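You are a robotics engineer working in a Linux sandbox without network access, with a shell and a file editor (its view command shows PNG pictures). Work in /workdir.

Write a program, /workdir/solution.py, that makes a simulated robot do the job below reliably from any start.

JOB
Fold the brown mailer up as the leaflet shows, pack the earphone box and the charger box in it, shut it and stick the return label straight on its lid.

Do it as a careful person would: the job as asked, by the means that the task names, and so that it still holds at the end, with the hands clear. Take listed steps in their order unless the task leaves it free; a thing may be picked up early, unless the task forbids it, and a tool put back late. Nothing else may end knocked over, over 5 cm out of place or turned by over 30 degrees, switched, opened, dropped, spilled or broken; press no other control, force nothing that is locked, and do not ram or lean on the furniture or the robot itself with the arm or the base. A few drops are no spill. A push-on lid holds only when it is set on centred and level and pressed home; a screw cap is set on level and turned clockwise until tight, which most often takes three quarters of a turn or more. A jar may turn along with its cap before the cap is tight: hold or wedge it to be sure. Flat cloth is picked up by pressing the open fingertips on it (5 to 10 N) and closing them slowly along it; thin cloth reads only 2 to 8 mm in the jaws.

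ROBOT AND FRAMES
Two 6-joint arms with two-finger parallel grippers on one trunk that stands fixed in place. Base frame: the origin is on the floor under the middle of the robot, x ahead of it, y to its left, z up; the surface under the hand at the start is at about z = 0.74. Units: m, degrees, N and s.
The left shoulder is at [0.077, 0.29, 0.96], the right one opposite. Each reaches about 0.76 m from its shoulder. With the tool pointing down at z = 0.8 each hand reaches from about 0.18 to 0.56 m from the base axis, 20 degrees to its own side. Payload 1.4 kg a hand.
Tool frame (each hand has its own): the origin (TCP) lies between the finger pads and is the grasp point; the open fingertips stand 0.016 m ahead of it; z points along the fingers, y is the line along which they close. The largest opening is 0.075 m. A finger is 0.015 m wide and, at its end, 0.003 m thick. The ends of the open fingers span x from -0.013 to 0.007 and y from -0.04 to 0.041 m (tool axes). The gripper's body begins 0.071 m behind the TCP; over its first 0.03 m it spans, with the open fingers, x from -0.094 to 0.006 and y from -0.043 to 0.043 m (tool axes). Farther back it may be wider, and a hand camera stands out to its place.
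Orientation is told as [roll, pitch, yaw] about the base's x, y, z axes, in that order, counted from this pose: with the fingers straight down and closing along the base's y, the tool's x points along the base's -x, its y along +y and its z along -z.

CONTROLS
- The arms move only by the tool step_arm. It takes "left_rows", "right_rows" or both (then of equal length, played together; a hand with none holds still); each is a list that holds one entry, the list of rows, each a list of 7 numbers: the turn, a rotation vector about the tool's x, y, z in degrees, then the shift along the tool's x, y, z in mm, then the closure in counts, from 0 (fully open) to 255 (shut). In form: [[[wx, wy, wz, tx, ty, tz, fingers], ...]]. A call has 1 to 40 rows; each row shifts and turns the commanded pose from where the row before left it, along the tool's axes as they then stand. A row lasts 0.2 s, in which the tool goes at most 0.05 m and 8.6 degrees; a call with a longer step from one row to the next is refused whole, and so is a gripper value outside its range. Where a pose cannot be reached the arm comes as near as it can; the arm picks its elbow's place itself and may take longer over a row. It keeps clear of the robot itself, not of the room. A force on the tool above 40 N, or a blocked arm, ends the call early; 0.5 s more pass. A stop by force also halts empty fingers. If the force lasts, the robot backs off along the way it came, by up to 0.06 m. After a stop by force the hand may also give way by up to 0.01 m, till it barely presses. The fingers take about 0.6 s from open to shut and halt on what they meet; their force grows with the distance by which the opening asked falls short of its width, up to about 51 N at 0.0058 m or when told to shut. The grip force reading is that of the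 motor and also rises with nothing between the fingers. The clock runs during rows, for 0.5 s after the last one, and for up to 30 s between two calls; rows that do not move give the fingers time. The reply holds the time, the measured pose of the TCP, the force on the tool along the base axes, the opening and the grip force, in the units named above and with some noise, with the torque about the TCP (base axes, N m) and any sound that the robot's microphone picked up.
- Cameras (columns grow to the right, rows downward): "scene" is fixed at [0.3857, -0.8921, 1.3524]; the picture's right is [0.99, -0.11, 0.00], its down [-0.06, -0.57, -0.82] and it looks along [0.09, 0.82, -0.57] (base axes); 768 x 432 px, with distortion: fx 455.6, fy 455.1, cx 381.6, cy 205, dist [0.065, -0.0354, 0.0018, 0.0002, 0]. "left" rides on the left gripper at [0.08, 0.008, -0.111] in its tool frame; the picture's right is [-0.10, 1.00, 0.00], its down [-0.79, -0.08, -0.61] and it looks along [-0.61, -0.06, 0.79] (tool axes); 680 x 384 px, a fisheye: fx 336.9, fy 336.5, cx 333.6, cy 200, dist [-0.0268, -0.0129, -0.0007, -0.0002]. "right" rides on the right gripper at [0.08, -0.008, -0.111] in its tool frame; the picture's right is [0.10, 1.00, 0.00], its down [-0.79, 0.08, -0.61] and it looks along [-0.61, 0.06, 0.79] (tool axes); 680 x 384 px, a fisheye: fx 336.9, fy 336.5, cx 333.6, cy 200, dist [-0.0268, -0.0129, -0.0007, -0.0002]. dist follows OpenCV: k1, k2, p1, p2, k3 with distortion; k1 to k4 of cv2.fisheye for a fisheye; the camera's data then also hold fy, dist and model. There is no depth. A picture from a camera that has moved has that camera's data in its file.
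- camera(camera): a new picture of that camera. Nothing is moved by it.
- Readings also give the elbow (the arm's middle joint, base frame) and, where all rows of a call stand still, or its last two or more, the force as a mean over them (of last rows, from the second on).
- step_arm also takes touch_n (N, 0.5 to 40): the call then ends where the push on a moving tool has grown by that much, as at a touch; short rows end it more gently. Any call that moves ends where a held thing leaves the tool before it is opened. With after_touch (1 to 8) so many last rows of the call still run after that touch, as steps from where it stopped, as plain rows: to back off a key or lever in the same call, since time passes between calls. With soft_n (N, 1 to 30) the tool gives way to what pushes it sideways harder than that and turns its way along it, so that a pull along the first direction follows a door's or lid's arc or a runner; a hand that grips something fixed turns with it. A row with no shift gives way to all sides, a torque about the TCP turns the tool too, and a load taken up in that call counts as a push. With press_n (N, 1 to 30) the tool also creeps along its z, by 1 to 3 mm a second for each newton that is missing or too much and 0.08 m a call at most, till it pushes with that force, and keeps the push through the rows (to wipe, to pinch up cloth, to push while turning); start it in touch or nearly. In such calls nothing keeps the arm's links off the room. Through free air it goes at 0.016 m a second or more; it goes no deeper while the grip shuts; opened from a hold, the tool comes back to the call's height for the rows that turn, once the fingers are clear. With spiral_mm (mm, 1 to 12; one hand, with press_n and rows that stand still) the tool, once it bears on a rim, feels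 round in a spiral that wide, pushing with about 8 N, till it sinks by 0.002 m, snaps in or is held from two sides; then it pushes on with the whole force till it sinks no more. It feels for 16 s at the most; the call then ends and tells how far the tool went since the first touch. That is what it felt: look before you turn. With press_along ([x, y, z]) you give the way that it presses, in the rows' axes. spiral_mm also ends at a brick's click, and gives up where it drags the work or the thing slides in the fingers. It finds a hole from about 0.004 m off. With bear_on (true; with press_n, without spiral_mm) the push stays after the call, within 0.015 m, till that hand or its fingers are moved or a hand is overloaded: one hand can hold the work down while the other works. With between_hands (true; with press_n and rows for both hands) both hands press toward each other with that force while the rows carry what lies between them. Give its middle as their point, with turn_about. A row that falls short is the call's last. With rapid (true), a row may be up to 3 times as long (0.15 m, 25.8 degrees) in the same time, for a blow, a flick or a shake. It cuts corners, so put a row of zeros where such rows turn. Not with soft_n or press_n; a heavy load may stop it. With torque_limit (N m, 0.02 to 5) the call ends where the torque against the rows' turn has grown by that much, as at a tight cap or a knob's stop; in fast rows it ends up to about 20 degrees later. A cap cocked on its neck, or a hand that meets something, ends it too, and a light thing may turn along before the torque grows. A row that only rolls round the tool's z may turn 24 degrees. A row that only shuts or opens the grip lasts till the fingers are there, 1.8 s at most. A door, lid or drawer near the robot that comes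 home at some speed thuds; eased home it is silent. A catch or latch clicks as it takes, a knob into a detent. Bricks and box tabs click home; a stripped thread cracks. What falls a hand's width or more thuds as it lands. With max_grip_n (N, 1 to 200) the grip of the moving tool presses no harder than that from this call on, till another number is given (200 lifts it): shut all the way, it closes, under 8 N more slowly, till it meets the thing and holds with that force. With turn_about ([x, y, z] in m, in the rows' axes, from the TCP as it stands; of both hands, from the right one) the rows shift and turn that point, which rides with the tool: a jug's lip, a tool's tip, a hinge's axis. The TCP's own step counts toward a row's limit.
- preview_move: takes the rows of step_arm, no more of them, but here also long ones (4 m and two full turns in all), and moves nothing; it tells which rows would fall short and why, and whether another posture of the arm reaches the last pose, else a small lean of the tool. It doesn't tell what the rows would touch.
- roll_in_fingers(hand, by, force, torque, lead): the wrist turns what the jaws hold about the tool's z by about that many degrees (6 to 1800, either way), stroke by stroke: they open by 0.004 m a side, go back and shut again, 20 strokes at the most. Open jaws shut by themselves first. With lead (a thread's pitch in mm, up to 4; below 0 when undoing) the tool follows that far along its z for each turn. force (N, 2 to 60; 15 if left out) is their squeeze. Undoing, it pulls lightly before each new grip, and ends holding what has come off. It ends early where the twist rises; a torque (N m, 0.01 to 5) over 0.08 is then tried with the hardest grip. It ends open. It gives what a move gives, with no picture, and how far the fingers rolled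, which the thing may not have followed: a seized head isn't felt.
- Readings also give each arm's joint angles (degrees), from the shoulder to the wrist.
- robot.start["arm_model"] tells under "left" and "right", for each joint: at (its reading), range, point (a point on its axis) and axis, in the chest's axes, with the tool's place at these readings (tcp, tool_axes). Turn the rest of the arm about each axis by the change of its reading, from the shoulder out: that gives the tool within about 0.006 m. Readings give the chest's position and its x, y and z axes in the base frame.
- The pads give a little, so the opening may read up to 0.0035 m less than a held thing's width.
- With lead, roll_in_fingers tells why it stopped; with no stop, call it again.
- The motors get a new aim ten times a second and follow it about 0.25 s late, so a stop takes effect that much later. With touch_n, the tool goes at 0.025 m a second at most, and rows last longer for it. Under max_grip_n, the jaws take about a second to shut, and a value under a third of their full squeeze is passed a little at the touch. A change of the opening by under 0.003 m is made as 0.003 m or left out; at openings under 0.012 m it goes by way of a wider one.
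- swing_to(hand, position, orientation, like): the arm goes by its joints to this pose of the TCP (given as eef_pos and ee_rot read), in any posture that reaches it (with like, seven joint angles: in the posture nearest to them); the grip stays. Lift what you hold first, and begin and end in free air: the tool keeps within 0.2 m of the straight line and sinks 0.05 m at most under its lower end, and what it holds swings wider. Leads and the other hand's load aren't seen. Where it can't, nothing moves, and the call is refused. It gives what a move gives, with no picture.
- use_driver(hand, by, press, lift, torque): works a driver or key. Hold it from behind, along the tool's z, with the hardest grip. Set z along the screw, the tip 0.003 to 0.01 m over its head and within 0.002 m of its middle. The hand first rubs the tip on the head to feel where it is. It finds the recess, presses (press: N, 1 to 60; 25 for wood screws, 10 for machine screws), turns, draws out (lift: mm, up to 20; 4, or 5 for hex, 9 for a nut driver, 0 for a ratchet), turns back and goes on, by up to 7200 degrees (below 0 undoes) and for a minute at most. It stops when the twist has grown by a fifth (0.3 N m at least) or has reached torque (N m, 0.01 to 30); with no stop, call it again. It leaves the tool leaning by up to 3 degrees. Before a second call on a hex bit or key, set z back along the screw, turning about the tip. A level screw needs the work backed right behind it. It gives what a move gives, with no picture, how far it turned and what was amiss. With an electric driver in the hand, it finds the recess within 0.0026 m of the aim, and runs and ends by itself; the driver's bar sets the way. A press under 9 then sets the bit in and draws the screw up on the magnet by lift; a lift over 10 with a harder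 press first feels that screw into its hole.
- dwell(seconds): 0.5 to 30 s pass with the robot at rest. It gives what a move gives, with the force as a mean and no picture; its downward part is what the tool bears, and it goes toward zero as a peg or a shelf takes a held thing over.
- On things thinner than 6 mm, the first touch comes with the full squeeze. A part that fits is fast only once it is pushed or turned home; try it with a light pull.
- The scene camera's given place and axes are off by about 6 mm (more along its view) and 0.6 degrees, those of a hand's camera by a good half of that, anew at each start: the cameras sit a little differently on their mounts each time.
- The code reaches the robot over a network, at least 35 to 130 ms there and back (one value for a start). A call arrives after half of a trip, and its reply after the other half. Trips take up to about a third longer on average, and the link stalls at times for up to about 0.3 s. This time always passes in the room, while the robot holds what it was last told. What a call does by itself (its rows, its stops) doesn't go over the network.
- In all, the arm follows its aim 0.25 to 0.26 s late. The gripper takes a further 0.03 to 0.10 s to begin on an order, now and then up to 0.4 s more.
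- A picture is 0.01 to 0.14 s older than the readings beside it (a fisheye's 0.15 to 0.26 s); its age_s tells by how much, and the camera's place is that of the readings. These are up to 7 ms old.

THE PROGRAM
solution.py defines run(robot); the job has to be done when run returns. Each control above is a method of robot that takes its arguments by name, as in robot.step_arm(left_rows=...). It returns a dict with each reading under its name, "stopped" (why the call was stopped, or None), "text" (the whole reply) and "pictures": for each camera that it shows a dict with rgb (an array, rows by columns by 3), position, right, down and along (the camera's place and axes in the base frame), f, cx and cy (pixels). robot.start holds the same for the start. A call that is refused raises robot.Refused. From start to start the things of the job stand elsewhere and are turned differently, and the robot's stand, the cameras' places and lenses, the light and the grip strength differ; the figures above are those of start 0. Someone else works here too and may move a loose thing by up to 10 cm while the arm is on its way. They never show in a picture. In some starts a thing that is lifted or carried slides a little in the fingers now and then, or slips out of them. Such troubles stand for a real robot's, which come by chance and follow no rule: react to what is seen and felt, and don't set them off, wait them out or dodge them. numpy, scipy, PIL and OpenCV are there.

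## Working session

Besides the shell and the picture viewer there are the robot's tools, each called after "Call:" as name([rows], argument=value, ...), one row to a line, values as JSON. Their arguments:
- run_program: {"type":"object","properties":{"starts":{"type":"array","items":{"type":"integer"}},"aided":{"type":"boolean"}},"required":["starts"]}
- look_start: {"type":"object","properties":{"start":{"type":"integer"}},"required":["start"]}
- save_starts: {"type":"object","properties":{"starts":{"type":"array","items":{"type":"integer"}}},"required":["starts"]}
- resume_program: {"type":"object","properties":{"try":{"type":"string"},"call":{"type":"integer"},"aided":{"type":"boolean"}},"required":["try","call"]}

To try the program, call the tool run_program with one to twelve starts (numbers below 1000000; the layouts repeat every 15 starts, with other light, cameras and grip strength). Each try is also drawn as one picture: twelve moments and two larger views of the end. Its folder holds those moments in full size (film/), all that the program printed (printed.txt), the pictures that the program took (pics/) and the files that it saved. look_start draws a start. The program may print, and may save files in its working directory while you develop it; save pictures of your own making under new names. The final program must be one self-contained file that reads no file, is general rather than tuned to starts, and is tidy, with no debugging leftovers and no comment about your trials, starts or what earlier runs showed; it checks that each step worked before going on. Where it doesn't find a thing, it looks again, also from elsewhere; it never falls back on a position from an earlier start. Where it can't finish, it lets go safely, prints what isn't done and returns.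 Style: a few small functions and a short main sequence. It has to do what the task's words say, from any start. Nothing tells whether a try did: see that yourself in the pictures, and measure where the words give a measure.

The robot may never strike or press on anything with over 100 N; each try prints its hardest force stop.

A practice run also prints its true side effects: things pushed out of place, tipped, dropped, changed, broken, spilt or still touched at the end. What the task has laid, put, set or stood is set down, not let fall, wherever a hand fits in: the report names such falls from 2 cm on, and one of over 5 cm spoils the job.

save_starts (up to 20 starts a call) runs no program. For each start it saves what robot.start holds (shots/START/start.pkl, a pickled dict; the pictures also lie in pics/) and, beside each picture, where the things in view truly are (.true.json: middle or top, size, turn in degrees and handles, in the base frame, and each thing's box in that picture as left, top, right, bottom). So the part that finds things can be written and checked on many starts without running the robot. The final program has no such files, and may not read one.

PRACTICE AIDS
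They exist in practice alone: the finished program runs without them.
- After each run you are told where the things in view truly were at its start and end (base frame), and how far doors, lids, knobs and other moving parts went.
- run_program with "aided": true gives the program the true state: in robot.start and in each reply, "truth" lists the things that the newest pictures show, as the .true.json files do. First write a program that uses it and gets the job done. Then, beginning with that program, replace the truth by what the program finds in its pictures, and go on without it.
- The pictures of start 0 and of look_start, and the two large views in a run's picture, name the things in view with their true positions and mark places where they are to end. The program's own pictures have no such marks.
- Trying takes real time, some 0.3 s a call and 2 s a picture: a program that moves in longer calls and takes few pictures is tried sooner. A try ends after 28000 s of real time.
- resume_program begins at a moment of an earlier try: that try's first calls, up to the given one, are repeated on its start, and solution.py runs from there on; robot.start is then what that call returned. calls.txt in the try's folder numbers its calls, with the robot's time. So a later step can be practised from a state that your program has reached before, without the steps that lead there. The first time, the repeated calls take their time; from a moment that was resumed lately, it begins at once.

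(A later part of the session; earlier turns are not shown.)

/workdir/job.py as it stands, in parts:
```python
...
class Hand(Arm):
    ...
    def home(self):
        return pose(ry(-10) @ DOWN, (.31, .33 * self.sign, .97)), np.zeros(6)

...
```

Call:
resume_program(try="062_start8", call=280, aided=true)

```text
start 8: the program ran to its end; ended at 383 s after 59 calls; force stops 0; side effects: return box right side is still touched; return box right inner is still touched; return box left side is still touched; return box left inner is still touched; picture: runs/064_start8/film.png
truly, at the start (base frame, m): brown mailer middle [0.346, -0.119, 0.741], turned -91.0 degrees; earphone box middle [0.285, 0.273, 0.749], turned 2.0 degrees; brown mailer inside top [0.35, -0.119, 0.743], turned -91.0 degrees; charger box middle [0.406, 0.283, 0.75], turned -30.0 degrees; return label middle [0.547, 0.166, 0.815], turned -59.0 degrees; brown mailer left inner wall middle [0.348, 0.081, 0.741], turned to 0.0 degrees (shut 90.0, open 0.0); brown mailer front wall middle [0.256, -0.118, 0.741], turned to 0.0 degrees (shut 90.0, open 0.0); brown mailer left wall top middle [0.348, 0.045, 0.741], turned to 0.0 degrees (shut 90.0, open 0.0); brown mailer left front ear middle [0.259, -0.003, 0.741], turned to -0.0 degrees (shut 90.0, open 0.0); brown mailer left outer wall middle [0.347, 0.008, 0.741], turned to -0.0 degrees (shut 90.0, open 0.0); brown mailer right front ear middle [0.257, -0.233, 0.741], turned to -0.0 degrees (shut 90.0, open 0.0); label feeder middle [0.582, 0.187, 0.777], turned -59.0 degrees; brown mailer right outer wall middle [0.345, -0.246, 0.741], turned to -0.0 degrees (shut 90.0, open 0.0); brown mailer back wall middle [0.436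, -0.12, 0.741], turned to -0.0 degrees (shut 90.0, open 0.0); brown mailer left back ear middle [0.436, -0.005, 0.741], turned to 0.0 degrees (shut 90.0, open 0.0); brown mailer right wall top middle [0.345, -0.283, 0.741], turned to 0.0 degrees (shut 90.0, open 0.0)
truly, at the end (base frame, m): brown mailer middle [0.368, -0.187, 0.746], turned -92.0 degrees; earphone box middle [0.285, 0.273, 0.749], turned 2.0 degrees; charger box middle [0.406, 0.283, 0.75], turned -30.0 degrees; return label middle [0.547, 0.166, 0.815], turned -59.0 degrees; brown mailer right outer wall middle [0.364, -0.279, 0.783], turned to 89.7 degrees (shut 90.0, open 0.0); brown mailer right inner wall middle [0.364, -0.272, 0.784], turned to 100.2 degrees (shut 90.0, open 0.0); brown mailer left front ear middle [0.339, -0.094, 0.776], turned to 89.6 degrees (shut 90.0, open 0.0); brown mailer left inner wall middle [0.371, -0.099, 0.778], turned to 99.5 degrees (shut 90.0, open 0.0); brown mailer left outer wall middle [0.371, -0.092, 0.777], turned to 90.0 degrees (shut 90.0, open 0.0); brown mailer right front ear middle [0.331, -0.274, 0.782], turned to 89.5 degrees (shut 90.0, open 0.0); brown mailer right wall top middle [0.363, -0.275, 0.817], turned to 80.1 degrees (shut 90.0, open 0.0); brown mailer left wall top middle [0.37, -0.095, 0.811], turned to 80.9 degrees (shut 90.0, open 0.0); brown mailer left back ear middle [0.403, -0.097, 0.776], turned to 89.6 degrees (shut 90.0, open 0.0); brown mailer front wall middle [0.31, -0.183, 0.779], turned to 88.1 degrees (shut 90.0, open 0.0); brown mailer back wall middle [0.425, -0.188, 0.781], turned to 88.3 degrees (shut 90.0, open 0.0); brown mailer right lid wing middle [0.422, -0.292, 0.872], turned to -0.5 degrees (shut 90.0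, open 0.0)
truly, parts that move: brown mailer left inner wall turns from 90 (shut) to 0 (open) degrees: 0 at the start, 0 to 100 on the way, 99.5 at the end; brown mailer front wall turns from 90 (shut) to 0 (open) degrees: 0 at the start, 0 to 88.1 on the way, 88.1 at the end; brown mailer left wall top turns from 90 (shut) to 0 (open) degrees: 0 at the start, 0 to 81.4 on the way, 80.9 at the end; brown mailer left front ear turns from 90 (shut) to 0 (open) degrees: -0 at the start, -0 to 89.9 on the way, 89.6 at the end; brown mailer left outer wall turns from 90 (shut) to 0 (open) degrees: -0 at the start, -0 to 90.3 on the way, 90 at the end; brown mailer right front ear turns from 90 (shut) to 0 (open) degrees: -0 at the start, -0 to 90.1 on the way, 89.5 at the end; brown mailer right outer wall turns from 90 (shut) to 0 (open) degrees: -0 at the start, -0 to 90.4 on the way, 89.7 at the end; brown mailer back wall turns from 90 (shut) to 0 (open) degrees: -0 at the start, -0 to 89.4 on the way, 88.3 at the end
 55.] F [1.1 0.1 1.8] op 64.3
  ANG  306  Rinner=17 Router=90 Rtop=34
CHECKPOINT over2 call 307 t 363.6
astride  308 r tip [91.7 -8.9 51.7] goal [95. -6. 55.] F [2.  0.8 1. ] op 64.3
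  ANG  309  Rtop=56
astride  310 r tip [91.1 -7.8 50.7] goal [95. -6. 54.] F [1.3 0.1 0.3] op 64.3
  ANG  311  Rtop=78
astride  312 r tip [89.1 -7.3 45.5] goal [95. -6. 50.] F [ 0.5 -1.1  1.6] op 58.1
  ANG  313  Rinner=15 Rtop=98
astride  314 r tip [84.  -4.4 38.4] goal [95. -6. 42.] F [-0.5  0.2  2.8] op 50.3
  ANG  315  Rinner=26
astride  316 r tip [84.5 -2.1 28.4] goal [95. -6. 30.] F [-1.  -0.3  2.5] op 42.5
  ANG  317 ([0.361, -0.177, 0.742], -93.0, 0) Rinner=41
astride  318 r tip [90.1 -0.9 18.3] goal [95. -6. 20.] F [-0.8 -0.2  1.9] op 34.7
  ANG  319 ([0.361, -0.176, 0.742], -93.0, 0) Rinner=59
astride  320 r tip [85.8 -0.7 18.2] goal [95. -6. 20.] F [-2.9  1.7 -0.3] op 26.2
  ANG  321 ([0.361, -0.177, 0.742], -93.0, 0) Rinner=63
astride  322 r tip [86.6  0.6 20.5] goal [95. -6. 20.] F [-2.4  0.4 -1.9] op 17.7
  ANG  323 ([0.363, -0.179, 0.742], -93.0, 0) Rinner=91 Rtop=78
squeeze  324 r tip [91.  -0.2 21.1] goal [95.5 -6.  22. ] F [-3.5  1.2 -3.9] op 8.8
  ANG  325 ([0.362, -0.182, 0.742], -93.0, 0) Rinner=104 Rtop=76
  NOTE 327 377.3 ["right hand out of reach, approached as far as the arm can: row 4 (row 4: the arm would meet the robot's body; short by 0.014 m and 3.0 degrees)"]
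press    327 r tip [90.7 -3.  19.4] goal [95.5 -6.  20. ] F [-2.1 -2.6 12.9] op 9.5
  ANG  328 ([0.361, -0.182, 0.742], -94.0, 0) Rinner=102 Rtop=78
  NOTE 329 378.1 ["right hand out of reach, approached as far as the arm can: row 1 (row 1: the arm would meet the robot's body; short by 0.009 m and 2.0 degrees)"]
press    329 r tip [90.8 -3.  19.3] goal [95.5 -6.  20. ] F [-2.9 -2.5 12.4] op 9.5
  ANG  330  
  NOTE 331 379.0 ["right hand out of reach, approached as far as the arm can: row 1 (row 1: the arm would meet the robot's body; short by 0.009 m and 2.0 degrees)"]
press    331 r tip [90.8 -3.  19.2] goal [95.5 -6.  20. ] F [-1.7 -1.8 12.3] op 9.5
  ANG  332  
  NOTE 333 379.8 ["right hand out of reach, approached as far as the arm can: row 1 (row 1: the arm would meet the robot's body; short by 0.013 m and 3.0 degrees)"]
press    333 r tip [90.8 -3.  19.2] goal [95.5 -6.  20. ] F [-2.6 -3.  12.9] op 9.5
  ANG  334 ([0.361, -0.182, 0.741], -94.0, 0) Rtop=80
  NOTE 335 381.6 ['heard: click, click']
CHECKPOINT side2 call 336 t 382.7
  ANG  339 ([0.368, -0.187, 0.746], -92.0, 2) Rinner=100
```

```bash
cd /workdir
cat search.py ikt.py
```

```text
# orientation search with DP (dev only)
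from clear import *
import itertools
def motor_cloud(h,a):
    F,ax,pt=h.chain(a); I=inv(F); c=np.array((-.044,0,-.186)); d=unit(I[:3,:3]@ax[4]); d=d*np.sign(d@(I[:3,:3]@(F[:3,3]-pt[3]))); e1=unit(np.cross(d,(0,0,1)))
    return np.array([c+d*l+.03*(np.cos(t)*e1+np.sin(t)*np.array([0,0,1])) for l in np.arange(-.07,.096,.016) for t in np.arange(0,6.28,.6)])
def surface(A,skip=()):
    P=[]
    for n,M in fold(A).items():
        if n in skip: continue
        o=np.array(PANELS[n][3]); g=np.array([(x,y,1.5) for x in np.arange(o[:,0].min(),o[:,0].max()+.1,3) for y in np.arange(o[:,1].min(),o[:,1].max()+.1,3)])
        P.append(apply(M,g[sdist(g,o)<0]*MM))
    return cKDTree(np.vstack(P))
WORLDS=[fresh(*p) for p in ((.365,-.07),(.41,-.18))]
def feasible(args,kw={},C=None,tree=None,margin=.06):
    """min clearance over both hands and the poses, or None where out of reach"""
    worst=99
    for s,L,R in WORLDS:
        for h in (R,L):
            M=h.at(*args,**kw)[0]; a,e=h.ik(blend(h.fk(h.q),M,.5),h.q); a,e=h.ik(M,a,0,margin)
            if e>3e-4: return None
            if apply(M,C)[:,0].min()<.165: return None
            W=apply(inv(h.box)@M,motor_cloud(h,a))*np.diag(h.flip)
            worst=min(worst,tree.query(W,distance_upper_bound=.05)[0].min()/MM)
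    return worst
def best_path(cands,w=.03):
    """cands: per step list of (cost,R,info)"""
    tot=np.array([c[0] for c in cands[0]]); back=[]
    for A,B in zip(cands,cands[1:]):
        Ra,Rb=np.array([c[1].ravel() for c in A]),np.array([c[1].ravel() for c in B])
        D=np.degrees(np.arccos(((Ra@Rb.T-1)/2).clip(-1,1))); T=tot[:,None]+w*D**2/3
        back.append(T.argmin(0)); tot=T.min(0)+[c[0] for c in B]
    i=tot.argmin(); out=[cands[-1][i]]
    for b,c in zip(back[::-1],cands[-2::-1]): i=b[i]; out.append(c[i])
    return out[::-1]
import pickle,glob,sys
from dev import *
fmt()
def st(name):
    for f in sorted(glob.glob('state/*.pkl'),key=os.path.getmtime)[::-1]:
        s=pickle.load(open(f,'rb'))
        if s.stage==name: return s
def q(h,w,tag=''):
    a=h.wanted; 
    for t in (.25,.5,.75,1): a,e=h.ik(blend(h.fk(a),w[0],t),a)
    print(tag,np.degrees(a),'err %.1f'%(e*1000))
if __name__=='__main__':
    s=st('cal'); R=s.right
    for yaw,p,l in ((71,0,5),(66,28,5),(60,30,5),(71,35,4),(50,30,5)): q(R,R.at(120,222,0,yaw=yaw,pitch=p,lean=l,finger=37.5),(yaw,p,l))
```

```bash
cd /workdir; ls; wc -l *.py; cat solution.py
```

```text
__pycache__
clear.py
core.py
dev.py
ikt.py
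job.py
model.py
mont.py
old
ops.py
p.sh
pics
runs
search.py
shots
solution.py
st.py
start0
state
t1.py
t2.py
top.py
tt.py
   55 clear.py
  241 core.py
   75 dev.py
   14 ikt.py
  170 job.py
  140 model.py
   17 mont.py
  267 ops.py
   35 search.py
   10 solution.py
   18 st.py
   24 t1.py
   12 t2.py
   23 top.py
   20 tt.py
 1121 total
import sys; sys.path.insert(0,'/workdir')
from dev import *
from ops import *
def run(robot):
    s=begin(robot); L,R=s.left,s.right; h=L; R.take_up()
    s.angles.update({'left ' + name: a for name, a in (('outer', 90), ('top', 81), ('inner', 99), ('front ear', 90), ('back ear', 90))})
    s.go(L,astride(L,20,9)); s.go(L,astride(L,20,16),astride(L,32,16),grip=counts(20),max_grip_n=200); s.go(L,*[astride(L,32,9)]*3,grip=SHUT)
    s.go(R,on_lid(R,86)); s.go(R,on_lid(R,86),on_lid(R,86,75,upright=True),grip=counts(40)); s.go(R,R.at(220,0,130,45,35,20)); s.ang('free',('right','scene'),use=True)
    s.go(R,R.at(230,-6,110,0,35,40)); s.look(R,{'back':3},**WIDE)
    raise_side(s,R,L,astride(L,32,9,down=8)); s.save('over2'); latch_side(s,R); s.save('side2'); s.ang('',('left','right','scene'))
```

```bash
cd /workdir; cat core.py job.py
```

```text
import cv2
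import numpy as np
from scipy.optimize import least_squares
from scipy.spatial.transform import Rotation

TABLE = 0.74
CARD = 0.003
MM = 0.001
DOWN = np.diag([-1.0, 1.0, -1.0])
FRICTION = np.radians([.25, .68, .55, .35, .42, .36])
STIFFNESS = np.array([80, 80, 80, 10, 10, 10.])
SAG = np.radians([0, .05, .22, .45, .1, .1])


class Failed(Exception):
    pass


# ---------------------------------------------------------------- geometry

def turn(vector):
    return cv2.Rodrigues(np.asarray(vector, float))[0]


def turn_of(R):
    return Rotation.from_matrix(R[:3, :3]).as_rotvec()


def rx(deg):
    return turn([np.radians(deg), 0, 0])


def ry(deg):
    return turn([0, np.radians(deg), 0])


def rz(deg):
    return turn([0, 0, np.radians(deg)])


def pose(R=np.eye(3), p=(0, 0, 0)):
    M = np.eye(4)
    M[:3, :3], M[:3, 3] = R, p
    return M


def hinged(R, point):
    """A turn about a point that is given in mm."""
    return pose(R, (np.eye(3) - R) @ point * MM)


def inv(M):
    return pose(M[:3, :3].T, -M[:3, :3].T @ M[:3, 3])


def apply(M, points):
    return np.asarray(points, float) @ M[:3, :3].T + M[:3, 3]


def nudge(M, six):
    return M @ pose(turn(six[3:]), six[:3])


def blend(A, B, t):
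    return pose(turn(turn_of(B @ inv(A)) * t) @ A[:3, :3], A[:3, 3] + (B[:3, 3] - A[:3, 3]) * t)


def unit(v):
    v = np.asarray(v, float)
    return v / np.linalg.norm(v, axis=-1, keepdims=True)


def frame(columns):
    U, _, V = np.linalg.svd(np.array(columns, float).T)
    return U @ V


def heading(M):
    return np.degrees(np.arctan2(M[1, 0], M[0, 0]))


def wrap(deg, period=360):
    return (deg + period / 2) % period - period / 2


# ---------------------------------------------------------------- arms

class Arm:
    """Kinematics of one arm, with the calibration from read to true joint angles."""

    def __init__(self, start, side):
        model, real = start['arm_model'][side], [0, 1, 3, 4, 5, 6]
        chest = np.array(start['chest position'])
        self.side = side
        self.sign = 1 if side == 'left' else -1
        self.q0 = np.radians(model['at'])[real]
        self.range = np.radians(model['range'])[real]
        self.points = np.array(model['point'])[real] + chest
        self.axes = unit(np.array(model['axis'])[real])
        self.tool = pose(frame(model['tool_axes']), model['tcp'] + chest)
        self.offset = np.zeros(6)
        self.grip = 0
        self.q = self.q0
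        self.read(start)
        self.mount = self.given_mount = inv(self.reading) @ camera_pose(start['pictures'][side])
        self.take_up()

    def chain(self, q):
        M, axes, points = np.eye(4), [], []
        for axis, point, angle in zip(self.axes, self.points, q - self.q0):
            axes.append(M[:3, :3] @ axis)
            points.append(apply(M, point))
            R = turn(axis * angle)
            M = M @ pose(R, point - R @ point)
        return M @ self.tool, np.array(axes), np.array(points)

    def fk(self, q):
        return self.chain(q)[0]

    def ik(self, M, q, bias=0.0, margin=.025):
        """Joint angles near q for the tool pose M, and the error that is left (m); the place counts before the turn."""
        weight = np.array([1, 1, 1, .05, .05, .05])
        low, high = self.range[:, 0] + bias + margin, self.range[:, 1] + bias - margin
        q = np.clip(q, low, high)
        for _ in range(40):
            F, axes, points = self.chain(q)
            error = np.r_[M[:3, 3] - F[:3, 3], turn_of(M @ inv(F))] * weight
            J = np.vstack([np.cross(axes, F[:3, 3] - points).T, axes.T]) * weight[:, None]
            for _ in range(2):
                step = np.linalg.solve(J.T @ J + (1e-6 + error @ error) * np.eye(6), J.T @ error)
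                J[:, (q <= low) & (step < 0) | (q >= high) & (step > 0)] = 0
            if np.abs(step).max() < 5e-5:
                break
            q = np.clip(q + step * min(1, .5 / np.abs(step).max()), low, high)
        return q, np.linalg.norm(error)

    def bias(self, q):
        """True less read joint angles: the offsets, and the sag under the arm's own weight."""
        F, axes, p = self.chain(q)
        loads = [((p[1] + p[2]) / 2, 14, 2), ((p[2] + p[3]) / 2, 10, 3), (p[4], 4.5, 4), ((2 * p[5] + F[:3, 3]) / 3, 9, 6)]
        torque = sum((np.cross(at - p, [0, 0, -weight]) * axes).sum(1) * (np.arange(6) < n) for at, weight, n in loads)
        return self.offset + SAG * torque

    def read(self, reply):
        R = Rotation.from_euler('xyz', reply[self.side + '_ee_rot'], degrees=True).as_matrix() @ DOWN
        self.reading = pose(R, reply[self.side + '_eef_pos'])
        self.q = self.ik(self.reading, np.radians(reply[self.side + '_joint angles'])[[0, 1, 3, 4, 5, 6]], margin=-.1)[0]
        self.opening = reply[self.side + '_opening']
        self.force = np.array(reply[self.side + '_contact_force'])

    def take_up(self):
        """Goes on from where the arm stands, when its commanded pose is not known."""
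        self.aim, self.wanted, self.lead, self.push = self.reading, self.q, np.zeros(6), np.zeros(6)

    @property
    def now(self):
        return self.fk(self.q + self.bias(self.q))

    @property
    def goal(self):
        return self.fk(self.wanted + self.bias(self.wanted))

    def reaches(self, M, margin=.06):
        return self.ik(M, self.wanted, self.offset, margin)[1] < 2e-4

    def advance(self, M, push):
        """The step of the command that takes the tool to the true pose M, pushing with that force.

        Each joint is led by its friction."""
        bias = self.bias(self.wanted)
        q, self.shortfall = self.ik(M, self.wanted + bias, bias)
        q = q - bias
        self.lead = np.clip(self.lead + 4 * (q - self.wanted), -FRICTION, FRICTION)
        F, axes, points = self.chain(q)
        load = (np.cross(axes, apply(F, (0, 0, .016)) - points) @ push[:3] + axes @ push[3:]) / STIFFNESS
        aim = self.fk(np.clip(q + self.lead + load, self.range[:, 0] + .01, self.range[:, 1] - .01))
        step = inv(self.aim) @ aim
        self.aim, self.wanted, self.push = aim, q, push
        return step

    def rows(self, step, parts):
        poses = [blend(np.eye(4), step, i / parts) for i in range(parts + 1)]
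        steps = [inv(A) @ B for A, B in zip(poses, poses[1:])]
        return [[*np.degrees(turn_of(S)).tolist(), *(S[:3, 3] / MM).tolist(), self.grip] for S in steps]


# ---------------------------------------------------------------- cameras

def camera_pose(picture):
    return pose(frame([picture['right'], picture['down'], picture['along']]), picture['position'])


def project(picture, camera, points):
    x, y, z = apply(inv(camera), np.atleast_2d(points)).T
    k = picture['dist']
    if picture['model'] == 'fisheye':
        r = np.hypot(x, y) + 1e-12
        angle = np.arctan2(r, z)
        a2 = np.minimum(angle, 1.4) ** 2
        scale = angle * (1 + a2 * (k[0] + a2 * (k[1] + a2 * (k[2] + a2 * k[3])))) / r
        x, y = x * scale, y * scale
    else:
        x, y = x / np.maximum(z, 1e-3), y / np.maximum(z, 1e-3)
        r2 = np.minimum(x * x + y * y, 1.5)
        scale = 1 + r2 * (k[0] + r2 * (k[1] + r2 * k[4]))
        x, y = (x * scale + 2 * k[2] * x * y + k[3] * (r2 + 2 * x * x),
                y * scale + 2 * k[3] * x * y + k[2] * (r2 + 2 * y * y))
    return np.c_[picture['f'] * x + picture['cx'], picture['fy'] * y + picture['cy']]


def rays(picture, camera, pixels):
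    K = np.array([[picture['f'], 0, picture['cx']], [0, picture['fy'], picture['cy']], [0, 0, 1]])
    undo = cv2.fisheye.undistortPoints if picture['model'] == 'fisheye' else cv2.undistortPoints
    xy = undo(np.asarray(pixels, float).reshape(-1, 1, 2), K, np.array(picture['dist'], float)).reshape(-1, 2)
    return unit(np.c_[xy, np.ones(len(xy))] @ camera[:3, :3].T)


def on_level(picture, camera, pixels, z):
    v = rays(picture, camera, pixels)
    return camera[:3, 3] + v * ((z - camera[2, 3]) / v[:, 2:])


def sample(image, pixels):
    pixels = pixels.astype(np.float32)
    return cv2.remap(image, pixels[..., 0], pixels[..., 1], cv2.INTER_LINEAR, borderValue=(np.nan,) * 3)


def mount_shift(picture, arm):
    """How far the hand camera sits from its given place, from where the two fingertips show."""
    grey, zoom, tips = cv2.GaussianBlur(picture['rgb'].astype(np.float32).mean(2), (0, 0), .5), 6, []
    for side in (-1, 1):
        u, v = project(picture, arm.given_mount, [.0065, side * (arm.opening / 2 + MM), .015])[0].astype(int) - (35, 30)
        patch = cv2.resize(grey[v:v + 70, u:u + 70], None, fx=zoom, fy=zoom, interpolation=cv2.INTER_CUBIC)
        dark = patch < (np.percentile(patch, 3) + np.median(patch)) / 2
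        _, labels, stats, _ = cv2.connectedComponentsWithStats(dark.astype(np.uint8))
        rows, columns = np.nonzero(labels == 1 + stats[1:, 4].argmax())
        top = np.array([columns[rows < rows.min() + 3 * zoom].mean(), rows.min()])
        tips.append((top + .5) / zoom - .5 + (u, v))
    a, b = rays(picture, arm.given_mount, tips)
    depth = np.linalg.lstsq(np.c_[-a, b], [0, arm.opening + 3.2 * MM, 0], rcond=None)[0]
    return (.0065, 0, .015) - arm.given_mount[:3, 3] - (a * depth[0] + b * depth[1]) / 2
import re
from model import *

NATURAL = rz(90) @ DOWN
OPEN, SHUT = 0, 255


class Hand(Arm):
    """An arm that works at the mailer. In the places given to it, +X is the mailer's side that is its own."""

    def __init__(self, start, side):
        super().__init__(start, side)
        self.flip = np.diag([-self.sign, 1, 1.])
        self.box, self.shifts = np.eye(4), []

    def at(self, x, y, z, yaw=0, pitch=0, lean=0, finger=0, push=(0, 0, 0), twist=(0, 0, 0), roll=0, spin=0, box=None):
        """A waypoint: a fingertip at (x, y, z) mm, the wrist pitched toward the camera and leaning outward."""
        R = rx(roll) @ rz(yaw) @ ry(lean) @ rx(pitch) @ rz(spin) @ NATURAL
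        p = (np.array([x, y, z]) - R @ (6.5, -finger, 16)) * MM
        torque = np.cross(R @ (6.5, -finger, 0) * MM, push) + twist
        box = self.box if box is None else box
        M, B = pose(self.flip @ R @ np.diag([1, -self.sign, 1]), self.flip @ p), box[:3, :3] @ self.flip
        return box @ M, np.r_[B @ push, -self.sign * B @ torque]

    def over(self, place, z, push=(0, 0, 0), pitch=0):
        """A waypoint z mm over a place on the table, with the tool tilted as far as the reach asks."""
        x, y = place[:2] - self.points[0, :2]
        pitch = max(pitch, np.interp(np.hypot(x, y), [.3, .45, .66], [0, 15, 45]))
        box = pose(rz(np.degrees(np.arctan2(y, x)) - 90), (*place[:2], TABLE))
        return self.at(0, 0, z, pitch=pitch, push=self.flip @ box[:3, :3].T @ push, box=box)

    def tip(self, finger=0, M=None):
        M = self.now if M is None else M
        return self.flip @ apply(inv(self.box) @ M, (.0065, self.sign * finger * MM, .016)) / MM

    def route(self, waypoints, speed, spin):
        steps, (A, a) = [], (self.goal, self.push)
        for B, b in waypoints:
            count = int(np.ceil(max(np.linalg.norm(B[:3, 3] - A[:3, 3]) / MM / speed, np.linalg.norm(b - a) / 4,
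                                    np.degrees(np.linalg.norm(turn_of(B @ inv(A)))) / spin, 1)))
            steps += [(blend(A, B, t), a + (b - a) * t) for t in np.arange(1, count + 1) / count]
            A, a = B, b
        return steps

    def home(self):
        return pose(ry(-10) @ DOWN, (.31, .33 * self.sign, .97)), np.zeros(6)

    def stay(self):
        return self.goal, self.push

    def raised(self, waypoint, by):
        return pose(p=(0, 0, by * MM)) @ waypoint[0], np.zeros(6)

    def shifted(self, x, y, z):
        return pose(p=self.box[:3, :3] @ self.flip @ (x, y, z) * MM) @ self.goal, np.zeros(6)


def counts(opening):
    return int(round(SHUT * (1 - min(opening, 75) / 75)))


def arc(angle):
    """The unit vectors along and across a panel that is folded by this angle: (outward, up) each."""
    c, s = np.cos(np.radians(angle)), np.sin(np.radians(angle))
    return np.array([c, s]), np.array([-s, c])


class Job:
    heard = ''

    def __init__(self, robot):
        self.robot = robot
        self.left, self.right = Hand(robot.start, 'left'), Hand(robot.start, 'right')
        self.angles, self.sightings, self.box = {}, [], np.eye(4)

    def call(self, name, **arguments):
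        reply = getattr(self.robot, name)(**arguments)
        if 't' in reply:
            self.reply = reply
            self.heard += ''.join(re.findall('heard: .*', reply['text']))
            self.left.read(reply)
            self.right.read(reply)
        return reply

    def move(self, paths, speed=30, spin=5., **options):
        """Takes each hand along its waypoints, together."""
        steps = {hand: hand.route(waypoints, speed, spin) for hand, waypoints in paths.items()}
        count, done, self.worst = max(map(len, steps.values())), 0, 0
        while done < count:
            rows, belongs = {hand: [] for hand in steps}, []
            while done < count and len(belongs) < 34:
                moves = {hand: hand.advance(*path[min(done, len(path) - 1)]) for hand, path in steps.items()}
                parts = 1 + int(max(max(np.linalg.norm(S[:3, 3]) / .048, np.linalg.norm(turn_of(S)) / .145) for S in moves.values()))
                for hand, S in moves.items():
                    rows[hand] += hand.rows(S, parts)
                    self.worst = max(self.worst, hand.shortfall)
                belongs += [done] * parts
                done += 1
            if self.worst > .03 or len(belongs) > 40:
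                raise Failed('a place is out of reach')
            reply = self.call('step_arm', **{hand.side + '_rows': [r] for hand, r in rows.items()}, **options)
            if reply['stopped']:
                for hand in (self.left, self.right):
                    steps.setdefault(hand, [hand.stay()])
                    hand.take_up()
                if 'left the tool' not in reply['text']:
                    raise Failed('a move was stopped')
                done = belongs[int(re.search(r'row (\d+)', reply['text'])[1]) - 1]

    def go(self, hand, *waypoints, grip=None, **options):
        if grip is not None:
            hand.grip = grip
        return self.move({hand: waypoints}, **options)

    def picture(self, name):
        return self.call('camera', camera=name)['pictures'][name]

    def view(self, hand):
        for _ in range(4):
            before = hand.reading
            self.go(hand, hand.stay())
            if np.linalg.norm((hand.reading - before)[:3, 3]) < 1.5 * MM:
                break
        return self.picture(hand.side), hand.now @ hand.mount

    def place(self, box):
        """Takes the mailer to lie there, and carries over what each hand had found of its own error."""
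        for hand in (self.left, self.right):
            hand.box = box @ inv(self.box) @ hand.box
        self.box = box

    def look(self, hand, loose=None, slide=(2, 1), reaches=(16, 10, 6, 4, 4)):
        """Finds the mailer anew, as this hand has to reach for it, and measures the loose creases."""
        picture, camera = self.view(hand)
        seen, slid, angles, count, share = track(picture, inv(self.box) @ camera, self.angles, loose or {}, (3, .8), slide, reaches)
        if count < 40 or share < .28:
            return False
        self.place(self.box @ slid)
        R, tip = self.box[:3, :3], apply(hand.now, (0, 0, .016))
        hand.box = pose(R, tip - R @ apply(seen @ inv(camera), tip))
        self.angles = angles
        return True

    def sight(self, hand):
        """Notes where the hand's camera is over the flat blank, for the calibration."""
        picture, camera = self.view(hand)
        seen, _, _, count, _ = track(picture, inv(self.box) @ camera, {}, {}, (20, 4), (1, 1), (40, 30, 30, 20, 12, 8, 5, 4, 4))
        hand.shifts.append(mount_shift(picture, hand))
        if count > 80:
            self.sightings.append((hand, hand.q + hand.bias(hand.q) - hand.offset, seen))
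        return count

    def calibrate(self):
        """Fits both arms' joint offsets, their cameras' mounts and the blank's place to the sightings."""
        hands = (self.left, self.right)
        mounts = [pose(p=np.median(hand.shifts or [(0, 0, 0)], 0)) @ hand.given_mount for hand in hands]

        def miss(x):
            box, out = nudge(self.box, (x[24], x[25], 0, 0, 0, x[26])), []
            for hand, q, seen in self.sightings:
                i = hands.index(hand)
                E = inv(box @ seen) @ hand.fk(q + x[12 * i:12 * i + 6]) @ nudge(mounts[i], x[12 * i + 6:12 * i + 12])
                out += [*(apply(E, (0, 0, .15)) - (0, 0, .15)) / MM, *np.degrees(turn_of(E)) * 3]
            return np.r_[out, x / np.r_[([.04] * 6 + [.0005] * 3 + [.005] * 3) * 2, .01, .01, .02]]

        fit = least_squares(miss, np.r_[self.left.offset, np.zeros(6), self.right.offset, np.zeros(9)], loss='soft_l1', f_scale=2, x_scale=.01, ftol=1e-3)
        for i, hand in enumerate(hands):
            hand.offset, hand.mount = fit.x[12 * i:12 * i + 6], nudge(mounts[i], fit.x[12 * i + 6:12 * i + 12])
        self.box = self.left.box = self.right.box = nudge(self.box, (fit.x[24], fit.x[25], 0, 0, 0, fit.x[26]))
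        return fit.fun[:-27].reshape(-1, 6)
```

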